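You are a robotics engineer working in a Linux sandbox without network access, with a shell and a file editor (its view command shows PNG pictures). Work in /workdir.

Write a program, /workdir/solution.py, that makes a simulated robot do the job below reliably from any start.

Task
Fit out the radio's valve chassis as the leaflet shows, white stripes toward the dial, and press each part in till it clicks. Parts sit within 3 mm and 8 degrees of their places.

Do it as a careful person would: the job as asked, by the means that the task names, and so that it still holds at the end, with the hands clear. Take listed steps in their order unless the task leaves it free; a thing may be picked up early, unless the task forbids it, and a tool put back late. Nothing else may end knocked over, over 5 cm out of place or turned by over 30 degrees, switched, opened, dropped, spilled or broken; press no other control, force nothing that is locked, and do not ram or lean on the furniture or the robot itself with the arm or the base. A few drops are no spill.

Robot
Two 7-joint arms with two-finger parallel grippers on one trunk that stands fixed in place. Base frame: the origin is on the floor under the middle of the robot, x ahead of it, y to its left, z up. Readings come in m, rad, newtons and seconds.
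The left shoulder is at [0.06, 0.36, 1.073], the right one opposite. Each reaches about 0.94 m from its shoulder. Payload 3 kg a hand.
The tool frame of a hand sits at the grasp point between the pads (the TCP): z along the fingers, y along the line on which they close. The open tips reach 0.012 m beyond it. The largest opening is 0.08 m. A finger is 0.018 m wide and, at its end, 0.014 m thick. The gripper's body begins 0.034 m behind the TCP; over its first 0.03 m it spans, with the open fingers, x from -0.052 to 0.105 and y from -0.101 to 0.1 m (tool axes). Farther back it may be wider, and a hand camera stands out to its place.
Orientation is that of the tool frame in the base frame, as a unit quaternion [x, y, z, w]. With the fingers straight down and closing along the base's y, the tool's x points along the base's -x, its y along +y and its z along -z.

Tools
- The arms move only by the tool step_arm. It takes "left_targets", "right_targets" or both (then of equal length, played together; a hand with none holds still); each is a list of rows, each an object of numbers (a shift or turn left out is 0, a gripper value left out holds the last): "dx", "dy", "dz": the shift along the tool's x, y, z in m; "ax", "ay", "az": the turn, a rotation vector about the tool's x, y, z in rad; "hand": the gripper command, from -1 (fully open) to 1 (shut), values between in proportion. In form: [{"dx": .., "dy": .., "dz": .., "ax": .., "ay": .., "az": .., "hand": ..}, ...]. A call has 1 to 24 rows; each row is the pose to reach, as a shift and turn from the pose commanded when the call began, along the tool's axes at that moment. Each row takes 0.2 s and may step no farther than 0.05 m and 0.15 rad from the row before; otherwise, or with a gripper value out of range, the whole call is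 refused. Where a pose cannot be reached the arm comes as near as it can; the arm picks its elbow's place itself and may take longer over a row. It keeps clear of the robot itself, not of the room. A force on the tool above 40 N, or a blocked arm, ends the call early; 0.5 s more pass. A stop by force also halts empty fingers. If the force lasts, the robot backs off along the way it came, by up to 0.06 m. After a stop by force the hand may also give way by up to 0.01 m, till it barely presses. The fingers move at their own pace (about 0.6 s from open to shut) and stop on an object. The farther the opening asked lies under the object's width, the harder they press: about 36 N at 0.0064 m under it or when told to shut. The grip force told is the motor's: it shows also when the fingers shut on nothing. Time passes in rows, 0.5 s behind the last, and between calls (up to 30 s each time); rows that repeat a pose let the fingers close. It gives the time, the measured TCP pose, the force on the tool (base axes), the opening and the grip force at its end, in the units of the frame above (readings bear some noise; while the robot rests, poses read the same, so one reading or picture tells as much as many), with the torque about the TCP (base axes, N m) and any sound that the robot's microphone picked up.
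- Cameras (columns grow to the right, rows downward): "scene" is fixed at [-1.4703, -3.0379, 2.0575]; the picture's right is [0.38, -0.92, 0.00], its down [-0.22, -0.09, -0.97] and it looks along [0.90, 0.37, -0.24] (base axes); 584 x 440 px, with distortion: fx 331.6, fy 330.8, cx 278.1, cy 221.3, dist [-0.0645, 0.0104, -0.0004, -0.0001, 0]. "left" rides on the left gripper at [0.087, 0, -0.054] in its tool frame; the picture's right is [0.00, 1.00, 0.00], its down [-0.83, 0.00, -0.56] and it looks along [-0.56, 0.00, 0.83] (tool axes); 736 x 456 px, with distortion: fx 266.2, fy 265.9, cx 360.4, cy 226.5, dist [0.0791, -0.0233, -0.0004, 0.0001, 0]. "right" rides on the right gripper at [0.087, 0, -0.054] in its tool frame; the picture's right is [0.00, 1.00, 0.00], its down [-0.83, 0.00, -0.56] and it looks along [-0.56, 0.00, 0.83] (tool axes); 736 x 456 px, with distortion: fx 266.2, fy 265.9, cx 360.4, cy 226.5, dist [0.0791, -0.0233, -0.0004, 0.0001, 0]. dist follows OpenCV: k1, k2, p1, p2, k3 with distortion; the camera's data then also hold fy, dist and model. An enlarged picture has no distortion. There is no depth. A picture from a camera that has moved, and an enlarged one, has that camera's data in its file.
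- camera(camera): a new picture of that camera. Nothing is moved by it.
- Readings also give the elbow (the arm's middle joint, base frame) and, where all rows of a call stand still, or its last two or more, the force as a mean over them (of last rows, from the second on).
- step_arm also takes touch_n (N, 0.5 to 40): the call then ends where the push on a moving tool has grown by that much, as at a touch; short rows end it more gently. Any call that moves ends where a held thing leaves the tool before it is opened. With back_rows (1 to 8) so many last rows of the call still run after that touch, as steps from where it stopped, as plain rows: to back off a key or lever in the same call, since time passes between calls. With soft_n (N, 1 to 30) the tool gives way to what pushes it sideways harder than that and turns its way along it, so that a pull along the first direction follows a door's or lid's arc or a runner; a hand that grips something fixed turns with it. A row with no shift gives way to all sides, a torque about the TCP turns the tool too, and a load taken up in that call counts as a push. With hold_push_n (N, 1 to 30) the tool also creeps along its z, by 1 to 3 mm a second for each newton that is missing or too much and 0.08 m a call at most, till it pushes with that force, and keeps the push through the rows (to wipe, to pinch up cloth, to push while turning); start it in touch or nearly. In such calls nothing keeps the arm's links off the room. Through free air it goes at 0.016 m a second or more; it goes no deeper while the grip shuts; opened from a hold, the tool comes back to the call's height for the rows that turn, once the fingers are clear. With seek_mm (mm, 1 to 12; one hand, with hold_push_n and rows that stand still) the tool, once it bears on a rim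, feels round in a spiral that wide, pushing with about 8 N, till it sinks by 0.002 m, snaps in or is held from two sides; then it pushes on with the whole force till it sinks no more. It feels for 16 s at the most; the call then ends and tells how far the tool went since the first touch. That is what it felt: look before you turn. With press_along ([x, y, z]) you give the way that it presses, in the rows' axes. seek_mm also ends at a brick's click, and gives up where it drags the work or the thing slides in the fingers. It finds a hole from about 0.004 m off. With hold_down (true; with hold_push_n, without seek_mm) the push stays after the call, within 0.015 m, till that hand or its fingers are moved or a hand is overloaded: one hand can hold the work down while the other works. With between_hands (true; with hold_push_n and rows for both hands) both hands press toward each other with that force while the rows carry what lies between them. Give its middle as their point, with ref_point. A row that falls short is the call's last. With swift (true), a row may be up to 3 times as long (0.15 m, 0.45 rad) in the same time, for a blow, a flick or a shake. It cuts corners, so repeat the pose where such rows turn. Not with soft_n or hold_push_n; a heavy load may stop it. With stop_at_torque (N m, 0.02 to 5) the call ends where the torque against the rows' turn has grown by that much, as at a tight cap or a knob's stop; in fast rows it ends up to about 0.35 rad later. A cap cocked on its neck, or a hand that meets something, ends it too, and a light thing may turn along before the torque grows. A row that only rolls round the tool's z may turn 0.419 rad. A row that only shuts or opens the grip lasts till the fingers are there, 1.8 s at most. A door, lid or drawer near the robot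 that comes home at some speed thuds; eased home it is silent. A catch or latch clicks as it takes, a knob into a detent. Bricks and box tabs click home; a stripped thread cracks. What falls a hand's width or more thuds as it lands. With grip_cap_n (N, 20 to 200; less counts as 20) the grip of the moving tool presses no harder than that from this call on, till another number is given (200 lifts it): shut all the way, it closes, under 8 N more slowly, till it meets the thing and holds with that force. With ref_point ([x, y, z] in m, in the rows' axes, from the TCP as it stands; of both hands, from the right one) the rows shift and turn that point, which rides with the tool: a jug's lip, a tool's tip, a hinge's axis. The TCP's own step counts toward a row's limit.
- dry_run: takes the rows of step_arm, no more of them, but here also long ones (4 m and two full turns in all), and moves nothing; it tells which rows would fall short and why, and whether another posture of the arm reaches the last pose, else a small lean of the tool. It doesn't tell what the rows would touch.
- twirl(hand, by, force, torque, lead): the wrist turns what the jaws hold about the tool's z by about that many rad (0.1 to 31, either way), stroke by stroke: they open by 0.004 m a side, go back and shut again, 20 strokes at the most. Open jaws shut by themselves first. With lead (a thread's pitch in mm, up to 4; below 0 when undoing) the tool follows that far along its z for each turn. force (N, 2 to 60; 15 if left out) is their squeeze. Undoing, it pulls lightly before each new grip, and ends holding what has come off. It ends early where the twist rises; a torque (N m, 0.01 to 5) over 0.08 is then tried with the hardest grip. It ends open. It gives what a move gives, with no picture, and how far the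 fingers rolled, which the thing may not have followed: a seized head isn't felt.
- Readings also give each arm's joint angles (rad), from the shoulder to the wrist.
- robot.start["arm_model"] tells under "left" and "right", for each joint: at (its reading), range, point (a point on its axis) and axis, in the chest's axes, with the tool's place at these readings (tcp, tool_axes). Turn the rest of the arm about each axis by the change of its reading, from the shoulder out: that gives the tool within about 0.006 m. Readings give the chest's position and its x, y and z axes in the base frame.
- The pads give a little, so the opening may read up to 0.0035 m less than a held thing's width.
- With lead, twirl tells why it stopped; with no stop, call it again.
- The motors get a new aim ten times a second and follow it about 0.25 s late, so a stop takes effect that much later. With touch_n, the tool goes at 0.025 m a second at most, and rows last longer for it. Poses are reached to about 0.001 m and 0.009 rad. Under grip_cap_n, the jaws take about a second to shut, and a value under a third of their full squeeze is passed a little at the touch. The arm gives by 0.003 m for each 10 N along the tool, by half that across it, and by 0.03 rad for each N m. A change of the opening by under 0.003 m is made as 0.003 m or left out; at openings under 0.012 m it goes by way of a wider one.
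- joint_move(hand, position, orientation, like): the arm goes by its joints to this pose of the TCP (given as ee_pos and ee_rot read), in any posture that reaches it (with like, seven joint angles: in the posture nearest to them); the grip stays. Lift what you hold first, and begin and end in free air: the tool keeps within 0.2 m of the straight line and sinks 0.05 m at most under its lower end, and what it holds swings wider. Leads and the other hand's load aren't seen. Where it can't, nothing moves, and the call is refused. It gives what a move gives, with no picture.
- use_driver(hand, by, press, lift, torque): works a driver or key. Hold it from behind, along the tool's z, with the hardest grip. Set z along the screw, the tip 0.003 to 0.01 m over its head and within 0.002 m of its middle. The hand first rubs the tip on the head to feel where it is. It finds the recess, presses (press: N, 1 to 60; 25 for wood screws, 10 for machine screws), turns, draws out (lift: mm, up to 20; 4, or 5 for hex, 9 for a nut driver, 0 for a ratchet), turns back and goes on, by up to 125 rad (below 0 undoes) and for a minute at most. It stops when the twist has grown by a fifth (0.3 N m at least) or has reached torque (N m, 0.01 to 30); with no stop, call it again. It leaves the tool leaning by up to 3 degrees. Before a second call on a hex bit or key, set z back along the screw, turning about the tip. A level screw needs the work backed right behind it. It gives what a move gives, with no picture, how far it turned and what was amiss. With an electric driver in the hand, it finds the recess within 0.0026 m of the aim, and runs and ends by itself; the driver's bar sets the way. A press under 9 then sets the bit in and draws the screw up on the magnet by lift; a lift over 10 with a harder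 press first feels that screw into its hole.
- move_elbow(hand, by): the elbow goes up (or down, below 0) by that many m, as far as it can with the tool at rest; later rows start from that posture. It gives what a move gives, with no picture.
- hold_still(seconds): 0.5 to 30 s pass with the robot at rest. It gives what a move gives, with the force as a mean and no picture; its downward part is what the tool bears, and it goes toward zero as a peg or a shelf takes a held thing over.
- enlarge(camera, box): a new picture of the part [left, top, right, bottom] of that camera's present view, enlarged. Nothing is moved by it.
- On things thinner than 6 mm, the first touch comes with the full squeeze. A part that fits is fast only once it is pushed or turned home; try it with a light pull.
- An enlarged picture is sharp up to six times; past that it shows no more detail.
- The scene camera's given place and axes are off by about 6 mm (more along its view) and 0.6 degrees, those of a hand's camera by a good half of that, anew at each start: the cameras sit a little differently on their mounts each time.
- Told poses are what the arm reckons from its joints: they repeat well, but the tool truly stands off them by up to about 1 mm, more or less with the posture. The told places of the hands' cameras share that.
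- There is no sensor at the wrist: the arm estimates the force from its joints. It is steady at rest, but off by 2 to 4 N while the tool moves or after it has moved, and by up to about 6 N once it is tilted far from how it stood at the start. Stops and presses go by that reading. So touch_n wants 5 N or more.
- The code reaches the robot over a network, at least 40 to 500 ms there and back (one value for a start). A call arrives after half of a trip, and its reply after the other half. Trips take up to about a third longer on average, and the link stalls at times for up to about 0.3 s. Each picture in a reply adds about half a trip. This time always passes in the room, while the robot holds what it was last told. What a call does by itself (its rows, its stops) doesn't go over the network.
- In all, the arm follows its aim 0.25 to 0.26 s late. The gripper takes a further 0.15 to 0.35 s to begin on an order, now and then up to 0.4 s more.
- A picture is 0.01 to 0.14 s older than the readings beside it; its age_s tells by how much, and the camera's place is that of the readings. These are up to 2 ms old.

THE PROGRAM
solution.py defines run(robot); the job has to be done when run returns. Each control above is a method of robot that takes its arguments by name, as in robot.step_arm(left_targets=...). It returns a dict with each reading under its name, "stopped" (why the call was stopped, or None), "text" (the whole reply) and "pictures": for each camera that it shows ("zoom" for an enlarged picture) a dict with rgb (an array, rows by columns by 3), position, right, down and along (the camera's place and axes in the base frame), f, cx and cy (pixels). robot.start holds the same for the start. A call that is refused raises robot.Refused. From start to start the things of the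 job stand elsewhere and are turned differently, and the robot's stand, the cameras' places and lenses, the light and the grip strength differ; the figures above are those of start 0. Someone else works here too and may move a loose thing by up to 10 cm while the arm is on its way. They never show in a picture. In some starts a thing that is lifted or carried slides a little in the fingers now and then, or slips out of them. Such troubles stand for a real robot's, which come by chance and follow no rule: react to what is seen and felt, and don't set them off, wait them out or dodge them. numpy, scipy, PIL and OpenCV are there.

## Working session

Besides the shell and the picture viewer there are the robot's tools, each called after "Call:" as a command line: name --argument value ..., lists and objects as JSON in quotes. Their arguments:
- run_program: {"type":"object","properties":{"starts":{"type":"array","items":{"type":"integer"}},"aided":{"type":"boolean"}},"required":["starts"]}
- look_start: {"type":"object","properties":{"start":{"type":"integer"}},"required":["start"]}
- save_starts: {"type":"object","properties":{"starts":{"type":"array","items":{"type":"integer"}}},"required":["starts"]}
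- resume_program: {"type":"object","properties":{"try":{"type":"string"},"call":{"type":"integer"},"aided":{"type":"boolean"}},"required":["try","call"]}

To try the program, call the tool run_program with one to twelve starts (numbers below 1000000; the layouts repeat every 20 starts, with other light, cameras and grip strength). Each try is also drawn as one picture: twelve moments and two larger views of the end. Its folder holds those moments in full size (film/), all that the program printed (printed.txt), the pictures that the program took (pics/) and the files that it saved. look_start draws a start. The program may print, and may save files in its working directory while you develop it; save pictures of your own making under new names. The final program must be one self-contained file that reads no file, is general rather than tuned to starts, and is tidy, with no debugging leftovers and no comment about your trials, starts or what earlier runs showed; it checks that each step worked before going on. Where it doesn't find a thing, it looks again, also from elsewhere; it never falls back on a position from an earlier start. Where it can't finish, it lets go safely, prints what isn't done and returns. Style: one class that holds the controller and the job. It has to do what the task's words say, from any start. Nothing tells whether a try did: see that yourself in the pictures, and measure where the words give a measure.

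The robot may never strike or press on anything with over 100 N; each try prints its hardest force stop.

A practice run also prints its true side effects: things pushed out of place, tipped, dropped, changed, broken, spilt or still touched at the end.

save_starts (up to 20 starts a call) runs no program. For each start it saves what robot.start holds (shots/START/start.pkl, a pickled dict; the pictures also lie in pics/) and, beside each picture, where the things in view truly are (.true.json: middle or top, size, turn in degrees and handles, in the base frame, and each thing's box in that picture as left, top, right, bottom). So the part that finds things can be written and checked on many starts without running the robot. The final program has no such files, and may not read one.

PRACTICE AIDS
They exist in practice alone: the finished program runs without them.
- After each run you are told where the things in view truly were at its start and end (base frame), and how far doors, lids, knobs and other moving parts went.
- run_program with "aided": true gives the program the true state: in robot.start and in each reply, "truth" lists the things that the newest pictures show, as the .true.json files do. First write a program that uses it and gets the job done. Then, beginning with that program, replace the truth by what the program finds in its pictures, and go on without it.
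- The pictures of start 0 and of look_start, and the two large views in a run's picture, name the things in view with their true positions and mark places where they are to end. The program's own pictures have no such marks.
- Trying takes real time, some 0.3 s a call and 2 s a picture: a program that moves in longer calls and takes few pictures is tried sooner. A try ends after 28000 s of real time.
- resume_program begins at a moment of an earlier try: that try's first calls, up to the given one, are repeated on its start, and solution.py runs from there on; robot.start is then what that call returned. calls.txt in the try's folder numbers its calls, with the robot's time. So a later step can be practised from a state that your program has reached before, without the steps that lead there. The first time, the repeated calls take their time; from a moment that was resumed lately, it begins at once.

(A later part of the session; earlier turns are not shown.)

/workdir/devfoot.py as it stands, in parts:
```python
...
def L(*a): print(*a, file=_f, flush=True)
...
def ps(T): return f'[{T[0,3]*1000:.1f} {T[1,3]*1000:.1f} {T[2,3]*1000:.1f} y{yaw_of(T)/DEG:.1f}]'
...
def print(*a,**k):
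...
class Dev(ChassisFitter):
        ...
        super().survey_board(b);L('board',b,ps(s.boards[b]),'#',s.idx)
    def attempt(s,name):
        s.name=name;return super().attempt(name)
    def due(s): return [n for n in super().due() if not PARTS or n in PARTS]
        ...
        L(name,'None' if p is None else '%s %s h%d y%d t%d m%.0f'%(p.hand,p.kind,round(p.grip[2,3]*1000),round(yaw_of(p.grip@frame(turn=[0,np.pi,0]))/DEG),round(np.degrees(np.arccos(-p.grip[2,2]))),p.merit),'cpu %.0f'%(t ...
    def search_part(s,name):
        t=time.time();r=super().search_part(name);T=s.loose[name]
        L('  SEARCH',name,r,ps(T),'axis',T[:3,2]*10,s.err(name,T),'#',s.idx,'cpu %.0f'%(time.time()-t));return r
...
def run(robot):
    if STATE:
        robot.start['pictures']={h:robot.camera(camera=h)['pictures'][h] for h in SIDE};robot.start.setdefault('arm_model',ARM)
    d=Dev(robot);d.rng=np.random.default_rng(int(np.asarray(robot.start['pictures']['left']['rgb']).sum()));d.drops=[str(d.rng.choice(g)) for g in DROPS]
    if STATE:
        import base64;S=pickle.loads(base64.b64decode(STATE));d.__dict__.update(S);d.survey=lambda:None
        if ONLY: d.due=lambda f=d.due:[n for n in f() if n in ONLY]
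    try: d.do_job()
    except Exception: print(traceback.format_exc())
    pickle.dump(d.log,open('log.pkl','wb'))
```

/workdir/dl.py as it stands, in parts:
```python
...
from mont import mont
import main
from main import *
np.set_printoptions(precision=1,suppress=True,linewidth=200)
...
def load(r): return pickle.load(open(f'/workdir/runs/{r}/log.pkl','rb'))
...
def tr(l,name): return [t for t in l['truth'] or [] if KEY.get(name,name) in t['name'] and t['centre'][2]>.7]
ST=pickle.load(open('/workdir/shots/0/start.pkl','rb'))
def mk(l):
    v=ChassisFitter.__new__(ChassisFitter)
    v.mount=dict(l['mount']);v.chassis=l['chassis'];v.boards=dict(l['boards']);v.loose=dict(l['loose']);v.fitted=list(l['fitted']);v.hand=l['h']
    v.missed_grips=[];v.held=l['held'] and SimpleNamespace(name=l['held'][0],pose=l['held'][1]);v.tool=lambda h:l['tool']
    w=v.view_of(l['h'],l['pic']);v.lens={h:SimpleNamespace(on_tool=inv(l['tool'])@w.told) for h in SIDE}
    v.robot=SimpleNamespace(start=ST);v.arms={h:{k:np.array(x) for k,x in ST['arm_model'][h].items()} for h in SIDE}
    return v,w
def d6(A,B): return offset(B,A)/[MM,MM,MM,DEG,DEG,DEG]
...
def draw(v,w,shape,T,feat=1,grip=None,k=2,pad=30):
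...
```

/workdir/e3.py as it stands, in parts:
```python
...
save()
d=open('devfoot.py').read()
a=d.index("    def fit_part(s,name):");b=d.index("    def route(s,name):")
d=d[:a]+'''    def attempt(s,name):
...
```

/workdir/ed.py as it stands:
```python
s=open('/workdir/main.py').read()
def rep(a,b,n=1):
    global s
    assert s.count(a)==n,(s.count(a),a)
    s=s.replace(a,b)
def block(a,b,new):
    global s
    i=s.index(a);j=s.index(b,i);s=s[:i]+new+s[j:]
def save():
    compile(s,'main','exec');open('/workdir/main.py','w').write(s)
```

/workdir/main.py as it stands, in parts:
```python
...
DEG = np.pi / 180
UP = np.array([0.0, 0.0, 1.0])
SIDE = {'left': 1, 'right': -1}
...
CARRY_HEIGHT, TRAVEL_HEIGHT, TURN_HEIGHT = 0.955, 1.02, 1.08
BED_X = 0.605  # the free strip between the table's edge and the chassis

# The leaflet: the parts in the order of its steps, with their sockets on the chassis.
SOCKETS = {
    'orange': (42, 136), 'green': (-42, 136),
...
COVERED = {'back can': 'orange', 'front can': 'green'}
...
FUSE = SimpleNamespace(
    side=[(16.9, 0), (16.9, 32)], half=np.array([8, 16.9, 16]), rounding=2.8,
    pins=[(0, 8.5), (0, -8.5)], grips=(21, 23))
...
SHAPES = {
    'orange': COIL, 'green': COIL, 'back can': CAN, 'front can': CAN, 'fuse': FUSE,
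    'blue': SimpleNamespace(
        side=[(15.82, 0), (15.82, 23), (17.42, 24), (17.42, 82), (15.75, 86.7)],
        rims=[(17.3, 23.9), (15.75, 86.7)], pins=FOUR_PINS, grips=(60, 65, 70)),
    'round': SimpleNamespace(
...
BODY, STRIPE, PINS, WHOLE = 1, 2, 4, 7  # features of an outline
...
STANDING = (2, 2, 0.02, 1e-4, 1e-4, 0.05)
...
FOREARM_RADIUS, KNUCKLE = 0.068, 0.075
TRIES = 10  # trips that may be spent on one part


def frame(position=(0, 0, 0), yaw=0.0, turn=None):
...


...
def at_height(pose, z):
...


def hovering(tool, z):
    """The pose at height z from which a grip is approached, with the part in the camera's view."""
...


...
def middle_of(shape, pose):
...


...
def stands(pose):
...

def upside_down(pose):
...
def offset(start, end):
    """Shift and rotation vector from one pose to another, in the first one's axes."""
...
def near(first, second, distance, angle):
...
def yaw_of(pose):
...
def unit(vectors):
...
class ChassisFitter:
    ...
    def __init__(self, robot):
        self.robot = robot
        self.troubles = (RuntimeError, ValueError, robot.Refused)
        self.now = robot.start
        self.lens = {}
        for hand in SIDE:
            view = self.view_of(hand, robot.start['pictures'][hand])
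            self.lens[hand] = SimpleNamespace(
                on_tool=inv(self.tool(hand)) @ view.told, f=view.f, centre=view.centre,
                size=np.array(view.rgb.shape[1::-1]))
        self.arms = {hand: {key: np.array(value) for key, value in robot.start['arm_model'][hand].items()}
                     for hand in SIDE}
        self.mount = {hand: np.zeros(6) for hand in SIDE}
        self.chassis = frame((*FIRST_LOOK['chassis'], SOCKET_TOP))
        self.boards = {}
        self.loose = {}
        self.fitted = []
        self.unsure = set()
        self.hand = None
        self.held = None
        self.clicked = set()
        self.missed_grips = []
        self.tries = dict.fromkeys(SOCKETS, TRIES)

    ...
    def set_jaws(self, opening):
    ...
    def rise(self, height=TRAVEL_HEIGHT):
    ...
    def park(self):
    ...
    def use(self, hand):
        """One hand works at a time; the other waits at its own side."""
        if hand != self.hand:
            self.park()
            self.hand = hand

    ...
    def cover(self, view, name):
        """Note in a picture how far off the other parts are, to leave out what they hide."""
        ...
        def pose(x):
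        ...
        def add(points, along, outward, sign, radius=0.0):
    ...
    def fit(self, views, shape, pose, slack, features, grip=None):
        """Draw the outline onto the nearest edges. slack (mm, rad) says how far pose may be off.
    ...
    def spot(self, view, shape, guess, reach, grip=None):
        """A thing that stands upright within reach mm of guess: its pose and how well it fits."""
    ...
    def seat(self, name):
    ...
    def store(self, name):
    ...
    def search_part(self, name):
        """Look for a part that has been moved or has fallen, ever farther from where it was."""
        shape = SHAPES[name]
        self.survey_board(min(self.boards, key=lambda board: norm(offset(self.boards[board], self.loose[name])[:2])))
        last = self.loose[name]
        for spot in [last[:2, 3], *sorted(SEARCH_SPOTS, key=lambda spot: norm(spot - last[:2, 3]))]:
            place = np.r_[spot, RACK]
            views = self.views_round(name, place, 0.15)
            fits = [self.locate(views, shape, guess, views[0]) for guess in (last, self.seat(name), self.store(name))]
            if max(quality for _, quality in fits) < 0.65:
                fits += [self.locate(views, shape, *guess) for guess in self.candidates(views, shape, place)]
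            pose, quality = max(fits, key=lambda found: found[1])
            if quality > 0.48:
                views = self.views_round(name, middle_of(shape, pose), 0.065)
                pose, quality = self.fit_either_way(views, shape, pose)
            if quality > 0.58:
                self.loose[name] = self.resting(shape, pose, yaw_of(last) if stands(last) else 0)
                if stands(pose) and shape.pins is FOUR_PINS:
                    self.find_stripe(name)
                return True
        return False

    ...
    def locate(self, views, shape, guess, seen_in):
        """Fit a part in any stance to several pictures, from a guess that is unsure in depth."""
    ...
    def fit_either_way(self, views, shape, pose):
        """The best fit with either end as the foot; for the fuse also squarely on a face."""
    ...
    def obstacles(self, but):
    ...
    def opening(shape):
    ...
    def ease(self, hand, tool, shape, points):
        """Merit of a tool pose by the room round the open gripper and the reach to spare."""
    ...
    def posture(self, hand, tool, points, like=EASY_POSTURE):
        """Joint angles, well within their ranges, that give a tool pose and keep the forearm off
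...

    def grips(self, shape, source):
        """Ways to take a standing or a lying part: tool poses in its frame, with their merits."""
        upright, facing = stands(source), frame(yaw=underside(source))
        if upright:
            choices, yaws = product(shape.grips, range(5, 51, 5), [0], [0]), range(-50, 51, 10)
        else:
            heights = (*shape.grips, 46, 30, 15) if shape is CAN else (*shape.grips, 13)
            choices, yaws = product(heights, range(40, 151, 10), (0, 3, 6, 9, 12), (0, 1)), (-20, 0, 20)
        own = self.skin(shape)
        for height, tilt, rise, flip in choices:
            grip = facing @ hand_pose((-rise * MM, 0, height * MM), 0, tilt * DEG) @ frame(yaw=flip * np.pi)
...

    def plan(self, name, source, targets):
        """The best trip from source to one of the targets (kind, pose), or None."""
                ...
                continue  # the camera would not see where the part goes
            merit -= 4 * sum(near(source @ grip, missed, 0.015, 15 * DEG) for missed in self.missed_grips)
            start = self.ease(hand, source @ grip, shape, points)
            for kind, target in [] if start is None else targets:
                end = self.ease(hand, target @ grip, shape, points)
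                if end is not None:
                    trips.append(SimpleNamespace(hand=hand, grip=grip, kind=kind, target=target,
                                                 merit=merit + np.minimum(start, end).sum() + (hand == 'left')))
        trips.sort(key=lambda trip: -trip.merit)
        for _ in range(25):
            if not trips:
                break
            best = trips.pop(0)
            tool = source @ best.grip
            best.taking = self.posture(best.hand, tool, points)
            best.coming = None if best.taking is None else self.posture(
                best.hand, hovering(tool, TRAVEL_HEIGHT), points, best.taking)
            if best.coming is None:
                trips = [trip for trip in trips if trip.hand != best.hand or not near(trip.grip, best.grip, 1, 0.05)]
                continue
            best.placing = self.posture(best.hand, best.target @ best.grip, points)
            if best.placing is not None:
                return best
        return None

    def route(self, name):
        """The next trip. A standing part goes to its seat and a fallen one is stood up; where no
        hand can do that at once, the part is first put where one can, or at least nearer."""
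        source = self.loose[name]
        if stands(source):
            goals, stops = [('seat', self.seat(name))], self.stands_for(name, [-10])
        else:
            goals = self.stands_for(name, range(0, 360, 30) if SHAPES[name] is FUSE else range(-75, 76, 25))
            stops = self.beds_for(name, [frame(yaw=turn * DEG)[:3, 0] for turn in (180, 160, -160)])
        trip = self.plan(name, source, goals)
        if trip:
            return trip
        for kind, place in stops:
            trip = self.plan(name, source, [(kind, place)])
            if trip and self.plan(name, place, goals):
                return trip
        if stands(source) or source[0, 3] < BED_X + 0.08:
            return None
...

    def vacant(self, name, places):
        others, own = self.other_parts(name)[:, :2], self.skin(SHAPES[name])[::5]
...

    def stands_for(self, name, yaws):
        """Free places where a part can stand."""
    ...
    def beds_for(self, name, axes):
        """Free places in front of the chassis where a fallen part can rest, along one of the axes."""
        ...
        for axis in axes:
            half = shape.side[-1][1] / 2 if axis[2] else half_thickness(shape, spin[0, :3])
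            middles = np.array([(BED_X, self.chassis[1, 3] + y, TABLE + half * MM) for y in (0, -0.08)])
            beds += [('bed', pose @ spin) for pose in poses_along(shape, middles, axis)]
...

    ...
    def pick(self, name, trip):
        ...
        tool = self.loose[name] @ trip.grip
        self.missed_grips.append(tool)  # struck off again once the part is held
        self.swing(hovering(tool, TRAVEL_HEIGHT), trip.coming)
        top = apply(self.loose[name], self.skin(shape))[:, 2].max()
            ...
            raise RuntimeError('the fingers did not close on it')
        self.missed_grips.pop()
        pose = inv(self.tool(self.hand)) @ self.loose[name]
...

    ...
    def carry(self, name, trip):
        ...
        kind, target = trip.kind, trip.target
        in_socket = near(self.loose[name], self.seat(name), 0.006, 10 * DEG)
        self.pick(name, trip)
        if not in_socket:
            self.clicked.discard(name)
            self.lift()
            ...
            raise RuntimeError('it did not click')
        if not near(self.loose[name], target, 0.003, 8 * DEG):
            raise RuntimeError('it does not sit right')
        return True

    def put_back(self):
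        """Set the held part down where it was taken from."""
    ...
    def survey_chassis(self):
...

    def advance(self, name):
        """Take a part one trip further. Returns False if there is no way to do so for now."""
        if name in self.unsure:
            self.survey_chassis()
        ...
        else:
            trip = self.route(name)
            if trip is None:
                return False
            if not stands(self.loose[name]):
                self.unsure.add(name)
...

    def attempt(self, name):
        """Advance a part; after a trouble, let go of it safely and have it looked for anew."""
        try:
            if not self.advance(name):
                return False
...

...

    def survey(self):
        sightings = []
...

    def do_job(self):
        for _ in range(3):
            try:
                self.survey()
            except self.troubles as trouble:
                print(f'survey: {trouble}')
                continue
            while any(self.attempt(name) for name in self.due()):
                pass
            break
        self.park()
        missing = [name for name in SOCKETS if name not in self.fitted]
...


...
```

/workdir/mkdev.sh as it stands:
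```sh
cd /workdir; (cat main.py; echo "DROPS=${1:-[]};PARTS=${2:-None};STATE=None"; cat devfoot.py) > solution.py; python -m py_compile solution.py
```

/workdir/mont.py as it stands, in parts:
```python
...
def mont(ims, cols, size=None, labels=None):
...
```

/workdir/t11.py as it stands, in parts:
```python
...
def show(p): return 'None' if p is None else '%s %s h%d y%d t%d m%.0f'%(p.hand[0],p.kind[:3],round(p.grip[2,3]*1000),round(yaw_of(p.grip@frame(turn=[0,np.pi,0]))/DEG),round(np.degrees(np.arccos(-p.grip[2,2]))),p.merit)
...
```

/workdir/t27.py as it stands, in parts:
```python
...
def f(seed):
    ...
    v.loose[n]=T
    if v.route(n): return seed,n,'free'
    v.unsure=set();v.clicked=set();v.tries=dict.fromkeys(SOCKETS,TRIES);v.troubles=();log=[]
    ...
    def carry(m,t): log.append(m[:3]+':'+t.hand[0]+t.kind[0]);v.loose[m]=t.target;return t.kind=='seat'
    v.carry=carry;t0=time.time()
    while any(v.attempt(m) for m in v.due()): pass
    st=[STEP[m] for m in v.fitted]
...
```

```bash
cd /workdir && python - <<'EOF'
from ed import *
rep("""TRIES = 10  # trips that may be spent on one part
""","""ELBOW_ROOM = 0.13  # parts nearer than this to a fallen one may be in the hand's way
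TRIES = 10  # trips that may be spent on one part
""")
rep('''    def advance(self, name):
        """Take a part one trip further. Returns False if there is no way to do so for now."""
''','''    def make_room(self, name):
        """Put aside a neighbour that keeps the hands from a part. Returns whether there was one."""
        loose, middle = self.loose, middle_of(SHAPES[name], self.loose[name])

        def distance(pose):
            return norm(pose[:2, 3] - middle[:2])

        neighbours = [other for other in loose if other != name and distance(loose[other]) < ELBOW_ROOM
                      and other not in self.unsure and stands(loose[other])]
        self.loose = {other: pose for other, pose in loose.items() if other not in neighbours}
        helps = neighbours and self.route(name)
        self.loose = loose
        for other in sorted(neighbours if helps else [], key=lambda other: distance(loose[other])):
            away = [(kind, place) for kind, place in self.stands_for(other, [-10]) if distance(place) > ELBOW_ROOM]
            trip = self.plan(other, loose[other], away)
            if trip:
                return self.attempt(other, trip)
        return False

    def advance(self, name, trip):
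        """Take a part one trip further, this one if given. Returns False if there is no way for now."""
''')
rep("""            trip = self.route(name)
            if trip is None:
                return False
""","""            trip = trip or self.route(name)
            if trip is None:
                return self.make_room(name)
""")
rep("def attempt(self, name):","def attempt(self, name, trip=None):")
rep("if not self.advance(name):","if not self.advance(name, trip):")
save()
EOF
export OMP_NUM_THREADS=1 OPENBLAS_NUM_THREADS=1; time python t27.py "[4, 7, 10, 13, 21, 23, 27, 32, 36, 43, 50, 51, 52, 55, 56, 57]"
```

```text
4 round in order tal:lp gre:lp rou:lb rou:lp rou:ls tal:ls fus:ls gre:ls red:ls gol:ls 15s
7 tall unfinished fus:rs gre:ls red:ls gol:ls 14s
10 round in order gol:lp rou:lb rou:lp rou:ls tal:ls gol:lp fus:ls gre:ls red:ls gol:ls 16s
13 tall in order red:lp tal:lp tal:ls red:lp fus:rs gre:ls red:ls gol:ls 6s
21 back can in order blu:rp bac:rb bac:lf bac:ls fro:rp fro:ls blu:ls rou:ls tal:ls fus:rs gre:ls red:ls gol:ls 17s
23 orange out of order fro:rf gre:rp gre:ls fro:ls ora:rb ora:lp ora:ls bac:rp bac:ls blu:ls rou:ls tal:ls fus:rs gre:ls red:ls gol:ls 37s
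27 orange in order bac:rf ora:rb ora:lp ora:ls gre:ls bac:ls fro:rp fro:ls blu:ls rou:ls tal:ls fus:rs gre:ls red:ls gol:ls 21s
32 tall in order red:lp tal:lb tal:rp tal:rp tal:ls red:lp fus:rs gre:ls red:ls gol:ls 18s
36 back can unfinished fro:rp fro:ls blu:ls rou:ls tal:ls fus:rs gre:ls red:ls gol:ls 24s
43 front can unfinished blu:ls rou:ls tal:ls fus:rs gre:ls red:ls gol:ls 15s
50 round in order tal:lp gre:lp rou:lb rou:lp rou:ls tal:ls fus:ls gre:ls red:ls gol:ls 14s
51 back can in order fro:rp fro:ls blu:ls bac:rb bac:lp bac:ls rou:ls tal:ls fus:rs gre:ls red:ls gol:ls 17s
52 tall unfinished fus:rs gre:ls red:ls gol:ls 28s
55 tall in order red:lp tal:lb tal:rp tal:rp tal:ls red:lp fus:rs gre:ls red:ls gol:ls 15s
56 back can in order blu:rp bac:rb bac:lp bac:ls fro:rp fro:ls blu:rs rou:ls tal:ls fus:rs gre:ls red:ls gol:ls 17s
57 orange out of order bac:rf gre:ls fro:rp fro:ls blu:ls ora:rb ora:lp ora:ls bac:ls rou:ls tal:ls fus:rs gre:ls red:ls gol:ls 50s
Counter({'in order': 10, 'unfinished': 4, 'out of order': 2})
[4, 7, 10, 13, 21, 23, 27, 32, 36, 43, 50, 51, 52, 55, 56, 57]
real	3m46.626s
user	6m43.136s
sys	0m0.433s
```

```bash
cd /workdir && cp main.py main_v5.py && sed -i 's/TABLE + half \* MM) for y in (0, -0.08)\])/TABLE + half * MM) for y in (0, -0.08, 0.08)])/' main.py && diff main.py main_v5.py; export OMP_NUM_THREADS=1 OPENBLAS_NUM_THREADS=1; time python t27.py "[23,57,27,21]"; awk 'length>120' main.py
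```

```text
1037c1037
<             middles = np.array([(BED_X, self.chassis[1, 3] + y, TABLE + half * MM) for y in (0, -0.08, 0.08)])
---
>             middles = np.array([(BED_X, self.chassis[1, 3] + y, TABLE + half * MM) for y in (0, -0.08)])
23 orange in order fro:rf ora:rb ora:lp ora:ls gre:rp gre:ls bac:rp bac:ls fro:ls blu:ls rou:ls tal:ls fus:rs gre:ls red:ls gol:ls 25s
57 orange in order bac:rf gre:ls ora:rb ora:lp ora:ls bac:ls fro:rp fro:ls blu:ls rou:ls tal:ls fus:rs gre:ls red:ls gol:ls 43s
27 orange in order bac:rf ora:rb ora:lp ora:ls gre:ls bac:ls fro:rp fro:ls blu:ls rou:ls tal:ls fus:rs gre:ls red:ls gol:ls 25s
21 back can in order blu:rp bac:rb bac:lf bac:ls fro:rp fro:ls blu:ls rou:ls tal:ls fus:rs gre:ls red:ls gol:ls 19s
Counter({'in order': 4})
[23, 57, 27, 21]
real	1m27.811s
user	2m42.443s
sys	0m0.485s
```

```bash
cd /workdir && python - <<'EOF'
s=open('devfoot.py').read()
s=s.replace("""    def attempt(s,name):
        s.name=name;return super().attempt(name)""","""    def attempt(s,name,trip=None):
        s.name=name
        if trip: L('ASIDE',name,trip.hand,trip.kind,ps(trip.target))
        return super().attempt(name,trip)""")
s=s.replace("    if STATE:\n        robot.start['pictures']","    if 'ARM' in globals():\n        robot.start['pictures']")
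open('devfoot.py','w').write(s)
import pickle
open('solution.py','w').write(open('main.py').read()+'ARM=%r\n'%pickle.load(open('shots/0/start.pkl','rb'))['arm_model']+'PARTS=None;DROPS=[];STATE=None\n'+s)
EOF
python -m py_compile solution.py; sed -n 52,62p runs/032_start60/calls.txt
```

```text
52 84.2 s enlarge
53 88.1 s joint_move
54 88.3 s enlarge
55 120.3 s joint_move
56 120.5 s enlarge
57 123.5 s joint_move
58 123.8 s enlarge
59 127.6 s joint_move
60 127.8 s enlarge
61 138.3 s joint_move
62 141.3 s joint_move
```

Call:
resume_program --try "032_start60" --call 56 --aided true

```text
start 60: the program ran to its end; ended at 2183 s after 840 calls; force stops 0; side effects: none; picture: runs/033_start60/film.png
truly, at the start (base frame, m): valve chassis middle [0.77, 0.109, 0.79], turned -87.0 degrees; gold radio valve middle [0.675, 0.369, 0.805], turned -104.0 degrees; red radio valve middle [0.649, 0.498, 0.8], turned -59.0 degrees; grey radio valve middle [0.662, 0.434, 0.808], turned -69.0 degrees; tall clear radio valve middle [0.72, 0.513, 0.818], turned -49.0 degrees; round clear radio valve middle [0.733, 0.448, 0.806], turned -94.0 degrees; green coil middle [0.65, -0.264, 0.797], turned -72.0 degrees; orange coil middle [0.667, -0.133, 0.797], turned -117.0 degrees; blue capacitor middle [0.739, -0.142, 0.806], turned -82.0 degrees; white fuse plug middle [0.658, -0.198, 0.78], turned -97.0 degrees; screening can middle [0.809, -0.178, 0.798], turned -97.0 degrees; screening can middle [0.799, -0.257, 0.798], turned -97.0 degrees; coil board middle [0.731, -0.208, 0.756], turned -97.0 degrees; valve board middle [0.733, 0.448, 0.756], turned -79.0 degrees
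truly, at the end (base frame, m): valve chassis middle [0.77, 0.109, 0.79], turned -87.0 degrees; gold radio valve middle [0.731, 0.175, 0.837], turned -87.0 degrees; red radio valve middle [0.734, 0.107, 0.832], turned -87.0 degrees; grey radio valve middle [0.738, 0.039, 0.84], turned -87.0 degrees; tall clear radio valve middle [0.814, 0.179, 0.85], turned -87.0 degrees; round clear radio valve middle [0.818, 0.112, 0.838], turned -86.0 degrees; orange coil middle [0.605, 0.116, 0.756], turned -33.0 degrees; blue capacitor middle [0.822, 0.044, 0.838], turned -87.0 degrees; white fuse plug middle [0.742, -0.029, 0.812], turned -87.0 degrees; screening can middle [0.813, -0.177, 0.798], turned -95.0 degrees; screening can middle [0.727, 0.243, 0.831], turned -89.0 degrees; valve board middle [0.733, 0.448, 0.756], turned -79.0 degrees
orange: it is not where it was expected
orange: the hand did not get there (out of reach)
orange: the hand did not get there (out of reach)
orange: the hand did not get there (out of reach)
orange: the hand did not get there (out of reach)
orange: the hand did not get there (out of reach)
orange: the hand did not get there (out of reach)
orange: the hand did not get there (out of reach)
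fuse: it does not sit right
fuse: it is not found
Not fitted: orange, back can
```

```bash
cd /workdir && cp main_v4.py solution.py; cut -c1-230 runs/033_start60/dev.txt | grep -v "push\|  chassis" | head -75
```

```text
cal right [-2.3 -0.7 -7.6  3.1 -2.2 -1.6] [776.4 109.4 804.0 y3.2] n 3
board coils [732.0 -206.9 752.0 y-8.0] # 4
cal left [ 0.3  3.2 -1.1 -1.6 -3.2  2. ] [776.1 109.5 804.0 y3.3] n 8
board valves [735.4 447.2 752.0 y12.0] # 9
orange left seat h45 y0 t30 m18 cpu 1 t 163.3
  spot#10  [ 1.2 -0.8 -0.5] q0.12 err[-101.5   97.3   -6. ] yaw-84 tilt88
!! orange: it is not where it was expected
board coils [732.0 -206.9 752.0 y-8.0] # 12
  SEARCH orange True [784.3 -209.1 785.2 y-123.2] axis [-5.5 -8.4  0.4] err[ 8.9 14.3 -0.5] yaw-178 tilt88 # 18 cpu 65
orange None cpu 11 t 225.8
orange right pocket h45 y-20 t50 m14 cpu 1 t 225.8
ASIDE front can right pocket [668.9 -131.4 772.0 y-10.0]
  spot#19  [ 1.7 -1.4 -0. ] q0.68 err[ 0.2  0.5 -0. ] yaw1 tilt0
  spot#20  [ 1.5  0.6 -0. ] q0.64 err[ 1.8  0.9 -0. ] yaw1 tilt0
  held#21 [-1.1 -1.3  0.  -0.2  0.   0. ] q0.88 err[0.1 0.7 0.3] yaw1 tilt0 w 0.0528
  spot#21 pocket [-1.6 -1.5  0. ] q0.62 
  spot#22  [0.3 0.5 0. ] q0.78 err[ 0.4 -0.2 -0. ] yaw2 tilt0
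orange right bed h45 y-180 t80 m11 cpu 22 t 281.2
board valves [735.4 447.2 752.0 y12.0] # 26
  SEARCH orange True [619.0 134.2 759.5 y-123.2] axis [-5.5 -8.4 -0.4] err[ 7.6 14.5  3.2] yaw178 tilt92 # 32 cpu 20
orange None cpu 22 t 374.5
green left seat h45 y-20 t50 m14 cpu 0 t 374.5
  spot#33  [-1.  -0.3  0.6] q0.92 err[-0.4  1.3 -0. ] yaw-0 tilt0
  spot#34  [-0.1 -0.5  0. ] q0.85 err[-0.3  0.8 -0. ] yaw-0 tilt0
  held#35 [-0.3 -0.6 -0.5  0.  -0.2  0.1] q0.94 err[-0.5  0.5  0.3] yaw0 tilt0 w 0.0289
   > heard: snap t 441.4
  spot#36  [ 0.1 -0.3  0.4] q0.92 err[-0.7 -0.3 -0.2] yaw1 tilt0
orange right pocket h45 y0 t50 m11 cpu 1 t 447.2
   REFUSED joint_move it found no way there; nothing moved [0.6443281365941192, -0.26185693463215454, 1.08] [ 1.4  1.1 -1.1  2.1  2.7  0.4 -1.6] [1.265, 0.288, -0.565, 1.944, 0.998, 0.358, 2.07]
   REFUSED joint_move it found no way there; nothing moved [0.6443281365941192, -0.26185693463215454, 1.08] [ 1.4  1.1 -1.1  2.1  2.7  0.4 -1.6] [2.135, 0.161, -1.803, 2.396, 0.508, 0.058, 0.286]
!! orange: the hand did not get there (out of reach)
board valves [735.4 447.2 752.0 y12.0] # 40
  SEARCH orange True [621.2 139.0 757.9 y-123.0] axis [-5.5 -8.4 -0.3] err[ 8.1 15.7  1.6] yaw178 tilt92 # 46 cpu 21
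orange right pocket h45 y0 t50 m10 cpu 1 t 555.6
   REFUSED joint_move it found no way there; nothing moved [0.6408889790902389, -0.26248413030086887, 1.08] [ 1.4  1.1 -1.1  2.2  2.7  0.5 -1.6] [1.365, 0.323, -0.682, 1.92, 1.026, 0.401, 2.07]
   REFUSED joint_move it found no way there; nothing moved [0.6408889790902389, -0.26248413030086887, 1.08] [ 1.4  1.1 -1.1  2.2  2.7  0.5 -1.6] [2.082, 0.208, -1.726, 2.384, 0.728, 0.066, 0.11]
!! orange: the hand did not get there (out of reach)
board valves [735.4 447.2 752.0 y12.0] # 50
  SEARCH orange True [621.8 138.2 758.4 y-123.6] axis [-5.5 -8.3 -0.2] err[ 8.6 15.   2.2] yaw178 tilt92 # 56 cpu 19
orange right pocket h45 y0 t50 m11 cpu 1 t 664.3
   REFUSED joint_move it found no way there; nothing moved [0.6443232905386788, -0.26209151952764576, 1.08] [ 1.4  1.1 -1.1  2.1  2.7  0.4 -1.6] [1.518, 0.375, -0.866, 1.909, 1.084, 0.459, 2.075]
   REFUSED joint_move it found no way there; nothing moved [0.6443232905386788, -0.26209151952764576, 1.08] [ 1.4  1.1 -1.1  2.1  2.7  0.4 -1.6] [1.988, 0.244, -1.618, 2.347, 0.979, 0.073, -0.112]
!! orange: the hand did not get there (out of reach)
board valves [735.4 447.2 752.0 y12.0] # 60
  SEARCH orange True [621.5 139.4 758.1 y-124.0] axis [-5.6 -8.3 -0.2] err[ 8.3 15.2  2. ] yaw178 tilt92 # 66 cpu 15
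orange right pocket h45 y0 t50 m10 cpu 1 t 767.8
   REFUSED joint_move it found no way there; nothing moved [0.6447489831761735, -0.26201957740412357, 1.08] [ 1.4  1.1 -1.1  2.1  2.7  0.4 -1.6] [1.506, 0.374, -0.845, 1.909, 1.093, 0.45, 2.072]
   REFUSED joint_move it found no way there; nothing moved [0.6447489831761735, -0.26201957740412357, 1.08] [ 1.4  1.1 -1.1  2.1  2.7  0.4 -1.6] [1.983, 0.232, -1.607, 2.351, 0.956, 0.056, -0.096]
!! orange: the hand did not get there (out of reach)
board valves [735.4 447.2 752.0 y12.0] # 70
  SEARCH orange True [619.8 137.4 758.2 y-123.8] axis [-5.6 -8.3 -0.3] err[ 8.4 14.8  1.9] yaw178 tilt92 # 76 cpu 21
orange right pocket h45 y0 t50 m10 cpu 1 t 876.9
   REFUSED joint_move it found no way there; nothing moved [0.644197038168192, -0.26343628651005624, 1.08] [ 1.4  1.1 -1.1  2.1  2.7  0.4 -1.6] [1.445, 0.335, -0.766, 1.93, 1.052, 0.405, 2.08]
   REFUSED joint_move it found no way there; nothing moved [0.644197038168192, -0.26343628651005624, 1.08] [ 1.4  1.1 -1.1  2.1  2.7  0.4 -1.6] [2.033, 0.206, -1.672, 2.374, 0.787, 0.049, 0.051]
!! orange: the hand did not get there (out of reach)
board valves [735.4 447.2 752.0 y12.0] # 80
  SEARCH orange True [618.3 135.9 758.4 y-124.6] axis [-5.7 -8.2 -0.3] err[ 8.8 14.4  2.2] yaw178 tilt92 # 86 cpu 20
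orange right pocket h45 y0 t50 m10 cpu 2 t 986.4
   REFUSED joint_move it found no way there; nothing moved [0.6443558494700607, -0.2622468687357744, 1.08] [ 1.4  1.1 -1.1  2.1  2.7  0.4 -1.6] [1.51, 0.36, -0.841, 1.923, 1.094, 0.426, 2.075]
   REFUSED joint_move it found no way there; nothing moved [0.6443558494700607, -0.2622468687357744, 1.08] [ 1.4  1.1 -1.1  2.1  2.7  0.4 -1.6] [1.997, 0.23, -1.627, 2.356, 0.918, 0.058, -0.058]
!! orange: the hand did not get there (out of reach)
board valves [735.4 447.2 752.0 y12.0] # 90
  SEARCH orange True [618.0 136.7 757.9 y-124.6] axis [-5.7 -8.2 -0.2] err[ 8.7 15.5  1.7] yaw178 tilt92 # 96 cpu 21
orange right pocket h45 y0 t50 m10 cpu 1 t 1097.3
   REFUSED joint_move it found no way there; nothing moved [0.6444913876324794, -0.26205342168398094, 1.08] [ 1.4  1.1 -1.1  2.1  2.7  0.4 -1.6] [1.567, 0.379, -0.908, 1.925, 1.107, 0.447, 2.077]
   REFUSED joint_move it found no way there; nothing moved [0.6444913876324794, -0.26205342168398094, 1.08] [ 1.4  1.1 -1.1  2.1  2.7  0.4 -1.6] [1.986, 0.241, -1.606, 2.347, 1.016, 0.054, -0.147]
!! orange: the hand did not get there (out of reach)
front can left seat h73 y0 t30 m18 cpu 1 t 1175.0
  spot#99  [-0.1  0.2  0. ] q0.76 err[ 0.4  0.1 -0. ] yaw2 tilt0
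  spot#100  [-0.3 -0.2  0. ] q0.60 err[ 0.1 -0.1 -0. ] yaw2 tilt0
  held#101 [-0.1  0.2 -0.6  0.1  0.  -0. ] q0.80 err[-0.2  0.5  0.2] yaw2 tilt0 w 0.0536
  held#102 [-0.  -0.1  0.1  0.  -0.   0. ] q0.81 err[-0.   0.1  0.4] yaw2 tilt0 w 0.0536
   > heard: snap t 1220.3
  spot#103  [ 0.2 -0.1  0. ] q0.75 err[-0.5 -0.1 -0.4] yaw2 tilt0
blue left seat h60 y-30 t30 m17 cpu 1 t 1225.7
```

```bash
cd /workdir && cut -c1-200 runs/033_start60/dev.txt | grep -n -A14 "^fuse" | head -40
```

```text
127:fuse left seat h23 y0 t25 m16 cpu 0 t 1360.2
128-  spot#116  [-2.  -1.8  0.9] q0.75 err[-0.5  0.7 -0. ] yaw-0 tilt0
129-  spot#117  [-0.7 -0.1 -0.1] q0.88 err[-1.3  0.7 -0. ] yaw-0 tilt0
130-  held#118 [ 0.1 -0.5  0.1 -0.   0.   0. ] q0.92 err[-1.3  0.5 -0.4] yaw-1 tilt0 w 0.0338
131-  chassis [-0.1  0.1  0.3  0. ]
132-  push 6 gap 9.6 [-0.4, -1.4, -3.7]
133-   > heard: snap t 1401.2
134-  push 22 gap -0.1 [-2.1, -0.4, 0.0]
135-  spot#119  [3.3 0.2 0. ] q0.77 err[2.7 0.9 0.1] yaw0 tilt0
136-!! fuse: it does not sit right
137-  chassis [ 0.2 -0.2 -0.1  0.1]
138-board coils [732.0 -206.9 752.0 y-8.0] # 121
139-  SEARCH fuse False [744.7 -28.1 804.1 y3.2] axis [ 0.  0. 10.] err[2.7 0.9 0.1] yaw0 tilt0 # 166 cpu 719
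140-!! fuse: it is not found
141-grey left seat h75 y20 t30 m15 cpu 0 t 1842.0
```

```bash
cd /workdir
cat > t28.py <<'EOF'
from dl import *
from t11 import show
L=load('033_start60');np.set_printoptions(precision=2)
l=L[47];v,_=mk(l);n='orange';S=v.loose[n];pts=v.obstacles(n)
for kind,T in v.stands_for(n,range(-75,76,25)):
    for hand in SIDE:
        o=v.ease;v.ease=lambda h,*a:o(h,*a) if h==hand else None
        p=v.plan(n,S,[(kind,T)]);v.ease=o
        if p: print(T[:2,3],round(yaw_of(T)/DEG),show(p),'%.2f'%p.merit,p.taking,p.placing)
for i in (122,125):
  views=[]
  for l in L[i:i+3]: v,w=mk(l);views.append(v.cover(w,'fuse'))
  s=v.seat('fuse');print([l['tag'] for l in L[i:i+3]])
  for nm,(T,q) in dict(locate=v.locate(views,FUSE,s,views[0]),either=v.fit_either_way(views,FUSE,s),fit=v.fit(views,FUSE,s,STANDING,BODY)).items(): print(nm,d6(T,s),'%.2f'%q)
  for w in views: T,q=v.spot(w,FUSE,s,5);print(' spot',d6(T,s),'%.2f'%q)
v,w=mk(L[119]);ims=[draw(v,w,FUSE,v.seat('fuse'),k=1,pad=60)]
for l in L[122:125]: v,w=mk(l);ims.append(draw(v,w,FUSE,v.seat('fuse'),k=3,pad=60))
cv2.imwrite('v/c.png',mont(ims,4,(330,300)))
EOF
python t28.py
```

```text
[ 0.65 -0.26] -75 l poc h53 y0 t40 m8 8.28 [ 0.72  0.79 -0.06  1.84 -1.1   1.02 -0.61] [ 0.46  1.21  0.51  1.14 -0.02  0.3  -0.76]
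[ 0.65 -0.26] -75 r poc h53 y0 t40 m7 7.45 [0.49 0.88 0.25 1.64 2.53 0.26 0.23] [ 1.2   0.91 -0.93  2.    0.    0.64  1.76]
[ 0.65 -0.26] 0 l poc h53 y0 t60 m10 9.50 [ 0.5   0.69  0.07  1.93 -0.95  0.76 -0.81] [ 1.12  1.22 -0.39  1.03 -1.05  0.61  1.89]
[ 0.65 -0.26] 0 r poc h45 y0 t50 m10 9.70 [0.6  0.9  0.21 1.57 2.05 0.05 0.79] [ 1.42  1.13 -1.08  2.16  2.68  0.45 -1.62]
[ 0.65 -0.26] 25 r poc h45 y0 t50 m10 9.70 [0.6  0.9  0.21 1.57 2.05 0.05 0.79] [ 0.29  0.5  -0.12  2.15  2.56  0.44 -2.72]
[ 0.65 -0.26] 50 r poc h45 y0 t50 m10 9.70 [0.6  0.9  0.21 1.57 2.05 0.05 0.79] [-0.97  1.04  0.84  2.25 -0.81 -0.22 -0.58]
[ 0.65 -0.26] 75 r poc h45 y0 t50 m10 9.70 [0.6  0.9  0.21 1.57 2.05 0.05 0.79] [-0.94  0.92  0.96  2.14  0.47  0.36 -1.98]
['overview fuse', 'overview fuse', 'overview fuse']
locate [-3.38  0.49 -4.05  1.84  9.9   0.66] 0.65
either [ 0.27 -0.22 -0.22  0.27 -0.58  0.16] 0.88
fit [ 0.03 -0.31 -0.    0.   -0.    0.32] 0.85
 spot [-0.16 -0.19 -0.    0.    0.    0.59] 0.88
 spot [ 0.16 -0.65 -0.    0.    0.    0.76] 0.83
 spot [ 0.   -0.36 -0.    0.    0.   -0.83] 0.82
['overview fuse', 'overview fuse', 'overview fuse']
locate [ 0.09 -0.27  0.44 -0.02 -0.27  0.2 ] 0.89
either [ 0.08 -0.28  0.44 -0.03 -0.25  0.19] 0.89
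fit [ 0.12 -0.25  0.    0.   -0.    0.16] 0.86
 spot [ 0.36 -0.27  0.    0.    0.    0.22] 0.90
 spot [ 0.2  -0.75 -0.    0.    0.    0.52] 0.84
 spot [ 0.06 -0.12 -0.    0.    0.   -0.37] 0.80
```

View /workdir/v/c.png

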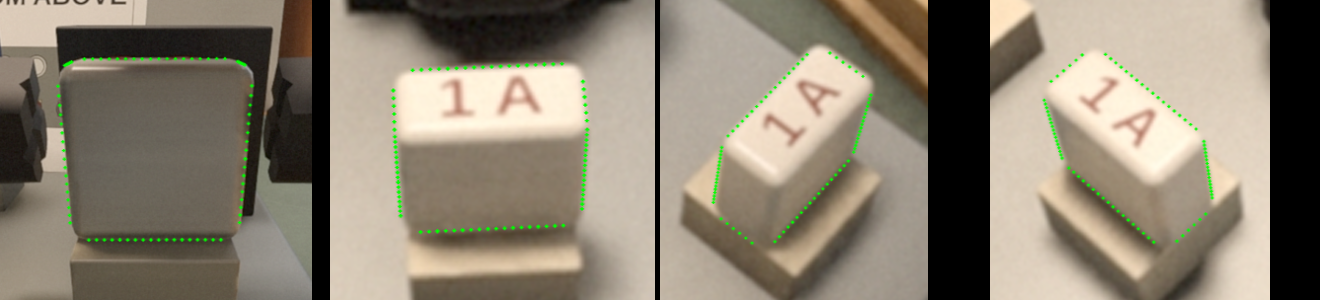

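```bash
cd /workdir && cat > t29.py <<'EOF'
from dl import *
from t11 import show
L=load('033_start60');np.set_printoptions(precision=2)
l=L[47];v,_=mk(l);n='orange';S=v.loose[n];pts=v.obstacles(n);print(v.arms['right']['range'].T)
for kind,T in v.stands_for(n,range(-75,76,25)):
    for hand in SIDE:
        o=v.ease;v.ease=lambda h,*a:o(h,*a) if h==hand else None
        p=v.plan(n,S,[(kind,T)]);v.ease=o
        if p: print(round(yaw_of(T)/DEG),show(p),p.placing,'high:',v.posture(hand,at_height(T@p.grip,TURN_HEIGHT),pts,p.placing))
EOF
python t29.py; grep -n "joint_move" runs/033_start60/calls.txt | awk '$2>440 && $2<580' | tr '\n' ';' | cut -c1-900
```

```text
[[-2.86 -1.73 -2.86  0.1  -2.86 -0.58 -3.65]
 [ 2.86  1.73  2.86  3.04  2.86  3.12  2.08]]
-75 l poc h53 y0 t40 m8 [ 0.46  1.21  0.51  1.14 -0.02  0.3  -0.76] high: [ 0.43  0.82  0.54  1.15 -0.01  0.64 -0.61]
-75 r poc h53 y0 t40 m7 [ 1.2   0.91 -0.93  2.    0.    0.64  1.76] high: [ 1.47  0.47 -1.27  1.91 -0.28  1.08  1.68]
0 l poc h53 y0 t60 m10 [ 1.12  1.22 -0.39  1.03 -1.05  0.61  1.89] high: [ 1.14  0.8  -0.36  1.17 -0.9   0.73  1.52]
0 r poc h45 y0 t50 m10 [ 1.42  1.13 -1.08  2.16  2.68  0.45 -1.62] high: [ 1.14  0.14 -0.8   2.04  2.29 -0.26 -2.01]
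25 r poc h45 y0 t50 m10 [ 0.29  0.5  -0.12  2.15  2.56  0.44 -2.72] high: [ 0.29 -0.05 -0.03  2.31  1.45  0.13 -1.57]
50 r poc h45 y0 t50 m10 [-0.97  1.04  0.84  2.25 -0.81 -0.22 -0.58] high: [-1.49  0.93  1.6   2.33 -0.73  0.32 -0.4 ]
75 r poc h45 y0 t50 m10 [-0.94  0.92  0.96  2.14  0.47  0.36 -1.98] high: [-1.3   0.28  1.34  2.11  0.77  0.87 -1.8 ]
191:191 451.1 s joint_move;192:192 455.2 s joint_move;205:205 479.8 s joint_move;206:206 481.0 s joint_move;207:207 482.6 s joint_move;208:208 484.0 s joint_move;209:209 485.5 s joint_move;217:217 504.7 s joint_move;224:224 527.8 s joint_move;225:225 531.0 s joint_move;227:227 535.1 s joint_move;229:229 538.1 s joint_move;231:231 541.4 s joint_move;233:233 544.9 s joint_move;235:235 549.5 s joint_move;237:237 552.0 s joint_move;239:239 555.6 s joint_move;241:241 560.3 s joint_move;242:242 563.7 s joint_move;
```

```bash
cd /workdir && cp main.py main_v5.py && python - <<'EOF'
from ed import *
rep("""# The leaflet: the parts in the order of its steps, with their sockets on the chassis.
""","""# The leaflet: the parts of each step, and their sockets on the chassis.
STEPS = [('orange', 'green'), ('back can', 'front can', 'blue', 'round', 'tall'), ('fuse', 'grey', 'red', 'gold')]
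""")
rep("TRIES = 10  # trips that may be spent on one part","TRIES = 20  # trips and searches that may be spent on one part")
rep("        self.missed_grips = []\n","        self.failed = []  # tool poses at which a trip went wrong\n")
rep("""            fits = [self.locate(views, shape, guess, views[0]) for guess in (last, self.seat(name), self.store(name))]
""","""            fits = [self.fit_either_way(views, shape, guess) for guess in (last, self.seat(name), self.store(name))]
            fits.append(self.locate(views, shape, last, views[0]))
""")
rep('''    def grips(self, shape, source):''','''    def entry(self, hand, high, low, points):
        """The posture at the high pose from which the arm goes smoothly to the low one, or None."""
        below = self.posture(hand, low, points)
        above = None if below is None else self.posture(hand, high, points, below)
        return None if above is None or abs(above - below).max() > 0.9 else above

    def distrust(self, tool):
        return 4 * sum(near(tool, failed, 0.015, 25 * DEG) for failed in self.failed)

    def grips(self, shape, source):''')
block("            merit -= 4 * sum(near(source @ grip, missed","    def vacant(self",'''            start = self.ease(hand, source @ grip, shape, points)
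            for kind, target in [] if start is None else targets:
                end = self.ease(hand, target @ grip, shape, points)
                if end is not None:
                    doubt = self.distrust(source @ grip) + self.distrust(target @ grip)
                    trips.append(SimpleNamespace(name=name, hand=hand, grip=grip, kind=kind, target=target,
                                                 merit=merit - doubt + np.minimum(start, end).sum() + (hand == 'left')))
        trips.sort(key=lambda trip: -trip.merit)
        for _ in range(25):
            if not trips:
                break
            best = trips.pop(0)
            start, end = source @ best.grip, best.target @ best.grip
            best.taking = self.entry(best.hand, hovering(start, TRAVEL_HEIGHT), start, points)
            if best.taking is None:
                trips = [trip for trip in trips if trip.hand != best.hand or not near(trip.grip, best.grip, 1, 0.05)]
                continue
            best.placing = self.entry(best.hand, at_height(end, TURN_HEIGHT), end, points)
            if best.placing is not None:
                return best
        return None

    def route(self, name):
        """The next trip, or None. A standing part goes to its seat and a fallen one is stood up;
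        where no hand can do that at once, the part is first put where one can."""
        source = self.loose[name]
        if stands(source):
            goals, stops = [('seat', self.seat(name))], self.stands_for(name, [-10])
        else:
            goals = self.stands_for(name, range(0, 360, 30) if SHAPES[name] is FUSE else range(-75, 76, 25))
            stops = self.beds_for(name, [frame(yaw=turn * DEG)[:3, 0] for turn in (180, 160, -160)])
        trip = self.plan(name, source, goals)
        if trip:
            return trip
        for kind, place in stops:
            trip = self.plan(name, source, [(kind, place)])
            if trip and self.plan(name, place, goals):
                return trip
        return None

    def route_aside(self, name):
        """A trip that puts aside a neighbour which keeps the hands from this part, or None."""
        loose, middle = self.loose, middle_of(SHAPES[name], self.loose[name])

        def distance(pose):
            return norm(pose[:2, 3] - middle[:2])

        neighbours = [other for other in loose if other != name and distance(loose[other]) < ELBOW_ROOM
                      and other not in self.unsure and stands(loose[other])]
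        self.loose = {other: pose for other, pose in loose.items() if other not in neighbours}
        try:
            helps = neighbours and self.route(name)
        finally:
            self.loose = loose
        for other in sorted(neighbours if helps else [], key=lambda other: distance(loose[other])):
            away = [(kind, place) for kind, place in self.stands_for(other, [-10]) if distance(place) > ELBOW_ROOM]
            trip = self.plan(other, loose[other], away)
            if trip:
                return trip
        return None

    def route_nearer(self, name):
        """A trip that brings a fallen part nearer, the way it lies, or None."""
        source = self.loose[name]
        if stands(source) or source[0, 3] < BED_X + 0.08:
            return None
        axis = -UP if upside_down(source) else unit(source[:3, 2] * [1, 1, 0])
        return self.plan(name, source, self.beds_for(name, [axis]))

''')
rep("self.missed_grips.append(tool)","self.failed.append(tool)")
rep("self.missed_grips.pop()","self.failed.pop()")
rep("TRAVEL_HEIGHT), trip.coming)","TRAVEL_HEIGHT), trip.taking)")
rep("""        in_socket = near(self.loose[name], self.seat(name), 0.006, 10 * DEG)
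""","""        in_socket = near(self.loose[name], self.seat(name), 0.006, 10 * DEG)
        if not stands(self.loose[name]):
            self.unsure.add(name)
""")
rep("""        if not near(self.loose[name], target, 0.003, 8 * DEG):
""","""        if not near(self.loose[name], target, 0.005, 8 * DEG):  # this nearly level view shows depth poorly
""")
block("    def make_room(self, name):","    def survey(self):",'''    def find_again(self, name):
        """Look for a part anew. Returns whether it is home."""
        self.survey_chassis()
        if not self.search_part(name):
            self.tries[name] -= TRIES // 2
            raise RuntimeError('it is not found')
        self.unsure.discard(name)
        return name in self.clicked and norm(offset(self.loose[name], self.seat(name))[:3]) < 0.003

    def attempt(self, name, trip):
        """Make a trip, or without one a search. After a trouble, let go of the part safely."""
        self.tries[name] -= 1
        try:
            home = self.carry(name, trip) if trip else self.find_again(name)
        except self.troubles as trouble:
            print(f'{name}: {trouble}')
            self.unsure.add(name)
            if self.held:
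                self.failed.append(trip.target @ trip.grip)
                self.put_back()
            if self.hand:
                self.set_jaws(self.opening(SHAPES[name]))
                self.rise()
            return
        if home:
            self.fitted.append(name)
            del self.loose[name]

    def next_task(self):
        """The part to deal with next and its trip, or no trip if it has to be looked for first.
        A step is passed over only when nothing more can be done for it; a can waits for its coil."""
        for step in STEPS:
            due = [name for name in step
                   if name in self.loose and self.tries[name] > 0 and COVERED.get(name) not in self.loose]
            for planner, name in product((self.route, self.route_aside, self.route_nearer), due):
                if name in self.unsure:
                    return name, None
                trip = planner(name)
                if trip:
                    return trip.name, trip
        return None

''')
block("    def do_job(self):","        self.park()\n        missing",'''    def do_job(self):
        for _ in range(3):
            try:
                if len(self.boards) < 2:
                    self.survey()
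                while task := self.next_task():
                    self.attempt(*task)
                break
            except self.troubles as trouble:
                print(f'Starting over: {trouble}')
''')
save()
s=open('dl.py').read().replace('v.missed_grips=[]','v.failed=[];v.unsure=set()');open('dl.py','w').write(s)
s=open('t27.py').read().replace("while any(v.attempt(m) for m in v.due()): pass","while t:=v.next_task(): v.attempt(*t)").replace("if v.route(n): return","if v.route(n) and len(sys.argv)<3: return");open('t27.py','w').write(s)
s=open('devfoot.py').read()
i=s.index("    def attempt(s,name,trip=None):");j=s.index("    def search_part(s,name):")
s=s[:i]+'''    def attempt(s,name,p):
        s.name=name
        if p: L(name,'%s %s %s h%d y%d t%d m%.0f'%(p.hand,p.kind,ps(p.target),round(p.grip[2,3]*1000),round(yaw_of(p.grip@frame(turn=[0,np.pi,0]))/DEG),round(np.degrees(np.arccos(-p.grip[2,2]))),p.merit),'t',s.now['time'])
        return super().attempt(name,p)
'''+s[j:]
s=s.replace("        if ONLY: d.due=lambda f=d.due:[n for n in f() if n in ONLY]\n","")
s=s.replace("    try: d.do_job()","    keep=globals().get('ONLY') or PARTS\n    if keep: STEPS[:]=[[n for n in st if n in keep] for st in STEPS]\n    try: d.do_job()")
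open('devfoot.py','w').write(s)
EOF
awk 'length>120' main.py; grep -n "missed_grips\|\.coming\|self.due\|self.advance" main.py
export OMP_NUM_THREADS=1 OPENBLAS_NUM_THREADS=1; (python t11.py > o1.txt 2>&1 &  sed 's/^from main/from main/; s/^import main$/import main_v4 as main/; s/^from main import/from main_v4 import/; s/v.failed=\[\]/v.missed_grips=[]/' dl.py > dl4.py; sed 's/^from dl import/from dl4 import/' t11.py > t11b.py; python t11b.py > o2.txt 2>&1; wait); sleep 15; python - <<'EOF'
a=open('/workdir/o1.txt').read().splitlines();b=open('/workdir/o2.txt').read().splitlines();print(len(a),len(b))
for x,y in zip(a,b):
    X,Y=(z.split(' ',2)[2].split('; ') for z in (x,y));print(x.split()[:2],'same' if X==Y else ([p for p in Y if p not in X],'->',[p for p in X if p not in Y]))
EOF
```

```text
10 10
['5', '6s'] same
['11', '7s'] (['gr:r poc h45 y0 t30 m17'], '->', ['gr:r poc h45 y-10 t30 m17'])
['15', '7s'] (['gr:r poc h45 y0 t30 m17'], '->', ['gr:r poc h45 y-10 t30 m17'])
['17', '8s'] same
['18', '6s'] same
['34', '7s'] same
['8', '8s'] (['gr:r poc h45 y0 t30 m17', 'gr:l sea h75 y20 t30 m15'], '->', ['gr:r poc h45 y0 t25 m17', 'gr:l sea h75 y30 t30 m15'])
['9', '6s'] (['gr:l sea h75 y20 t30 m15'], '->', ['gr:l sea h75 y20 t25 m15'])
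['10', '6s'] (['gr:l sea h75 y20 t30 m15'], '->', ['gr:l sea h75 y30 t30 m15'])
['3', '6s'] same
```

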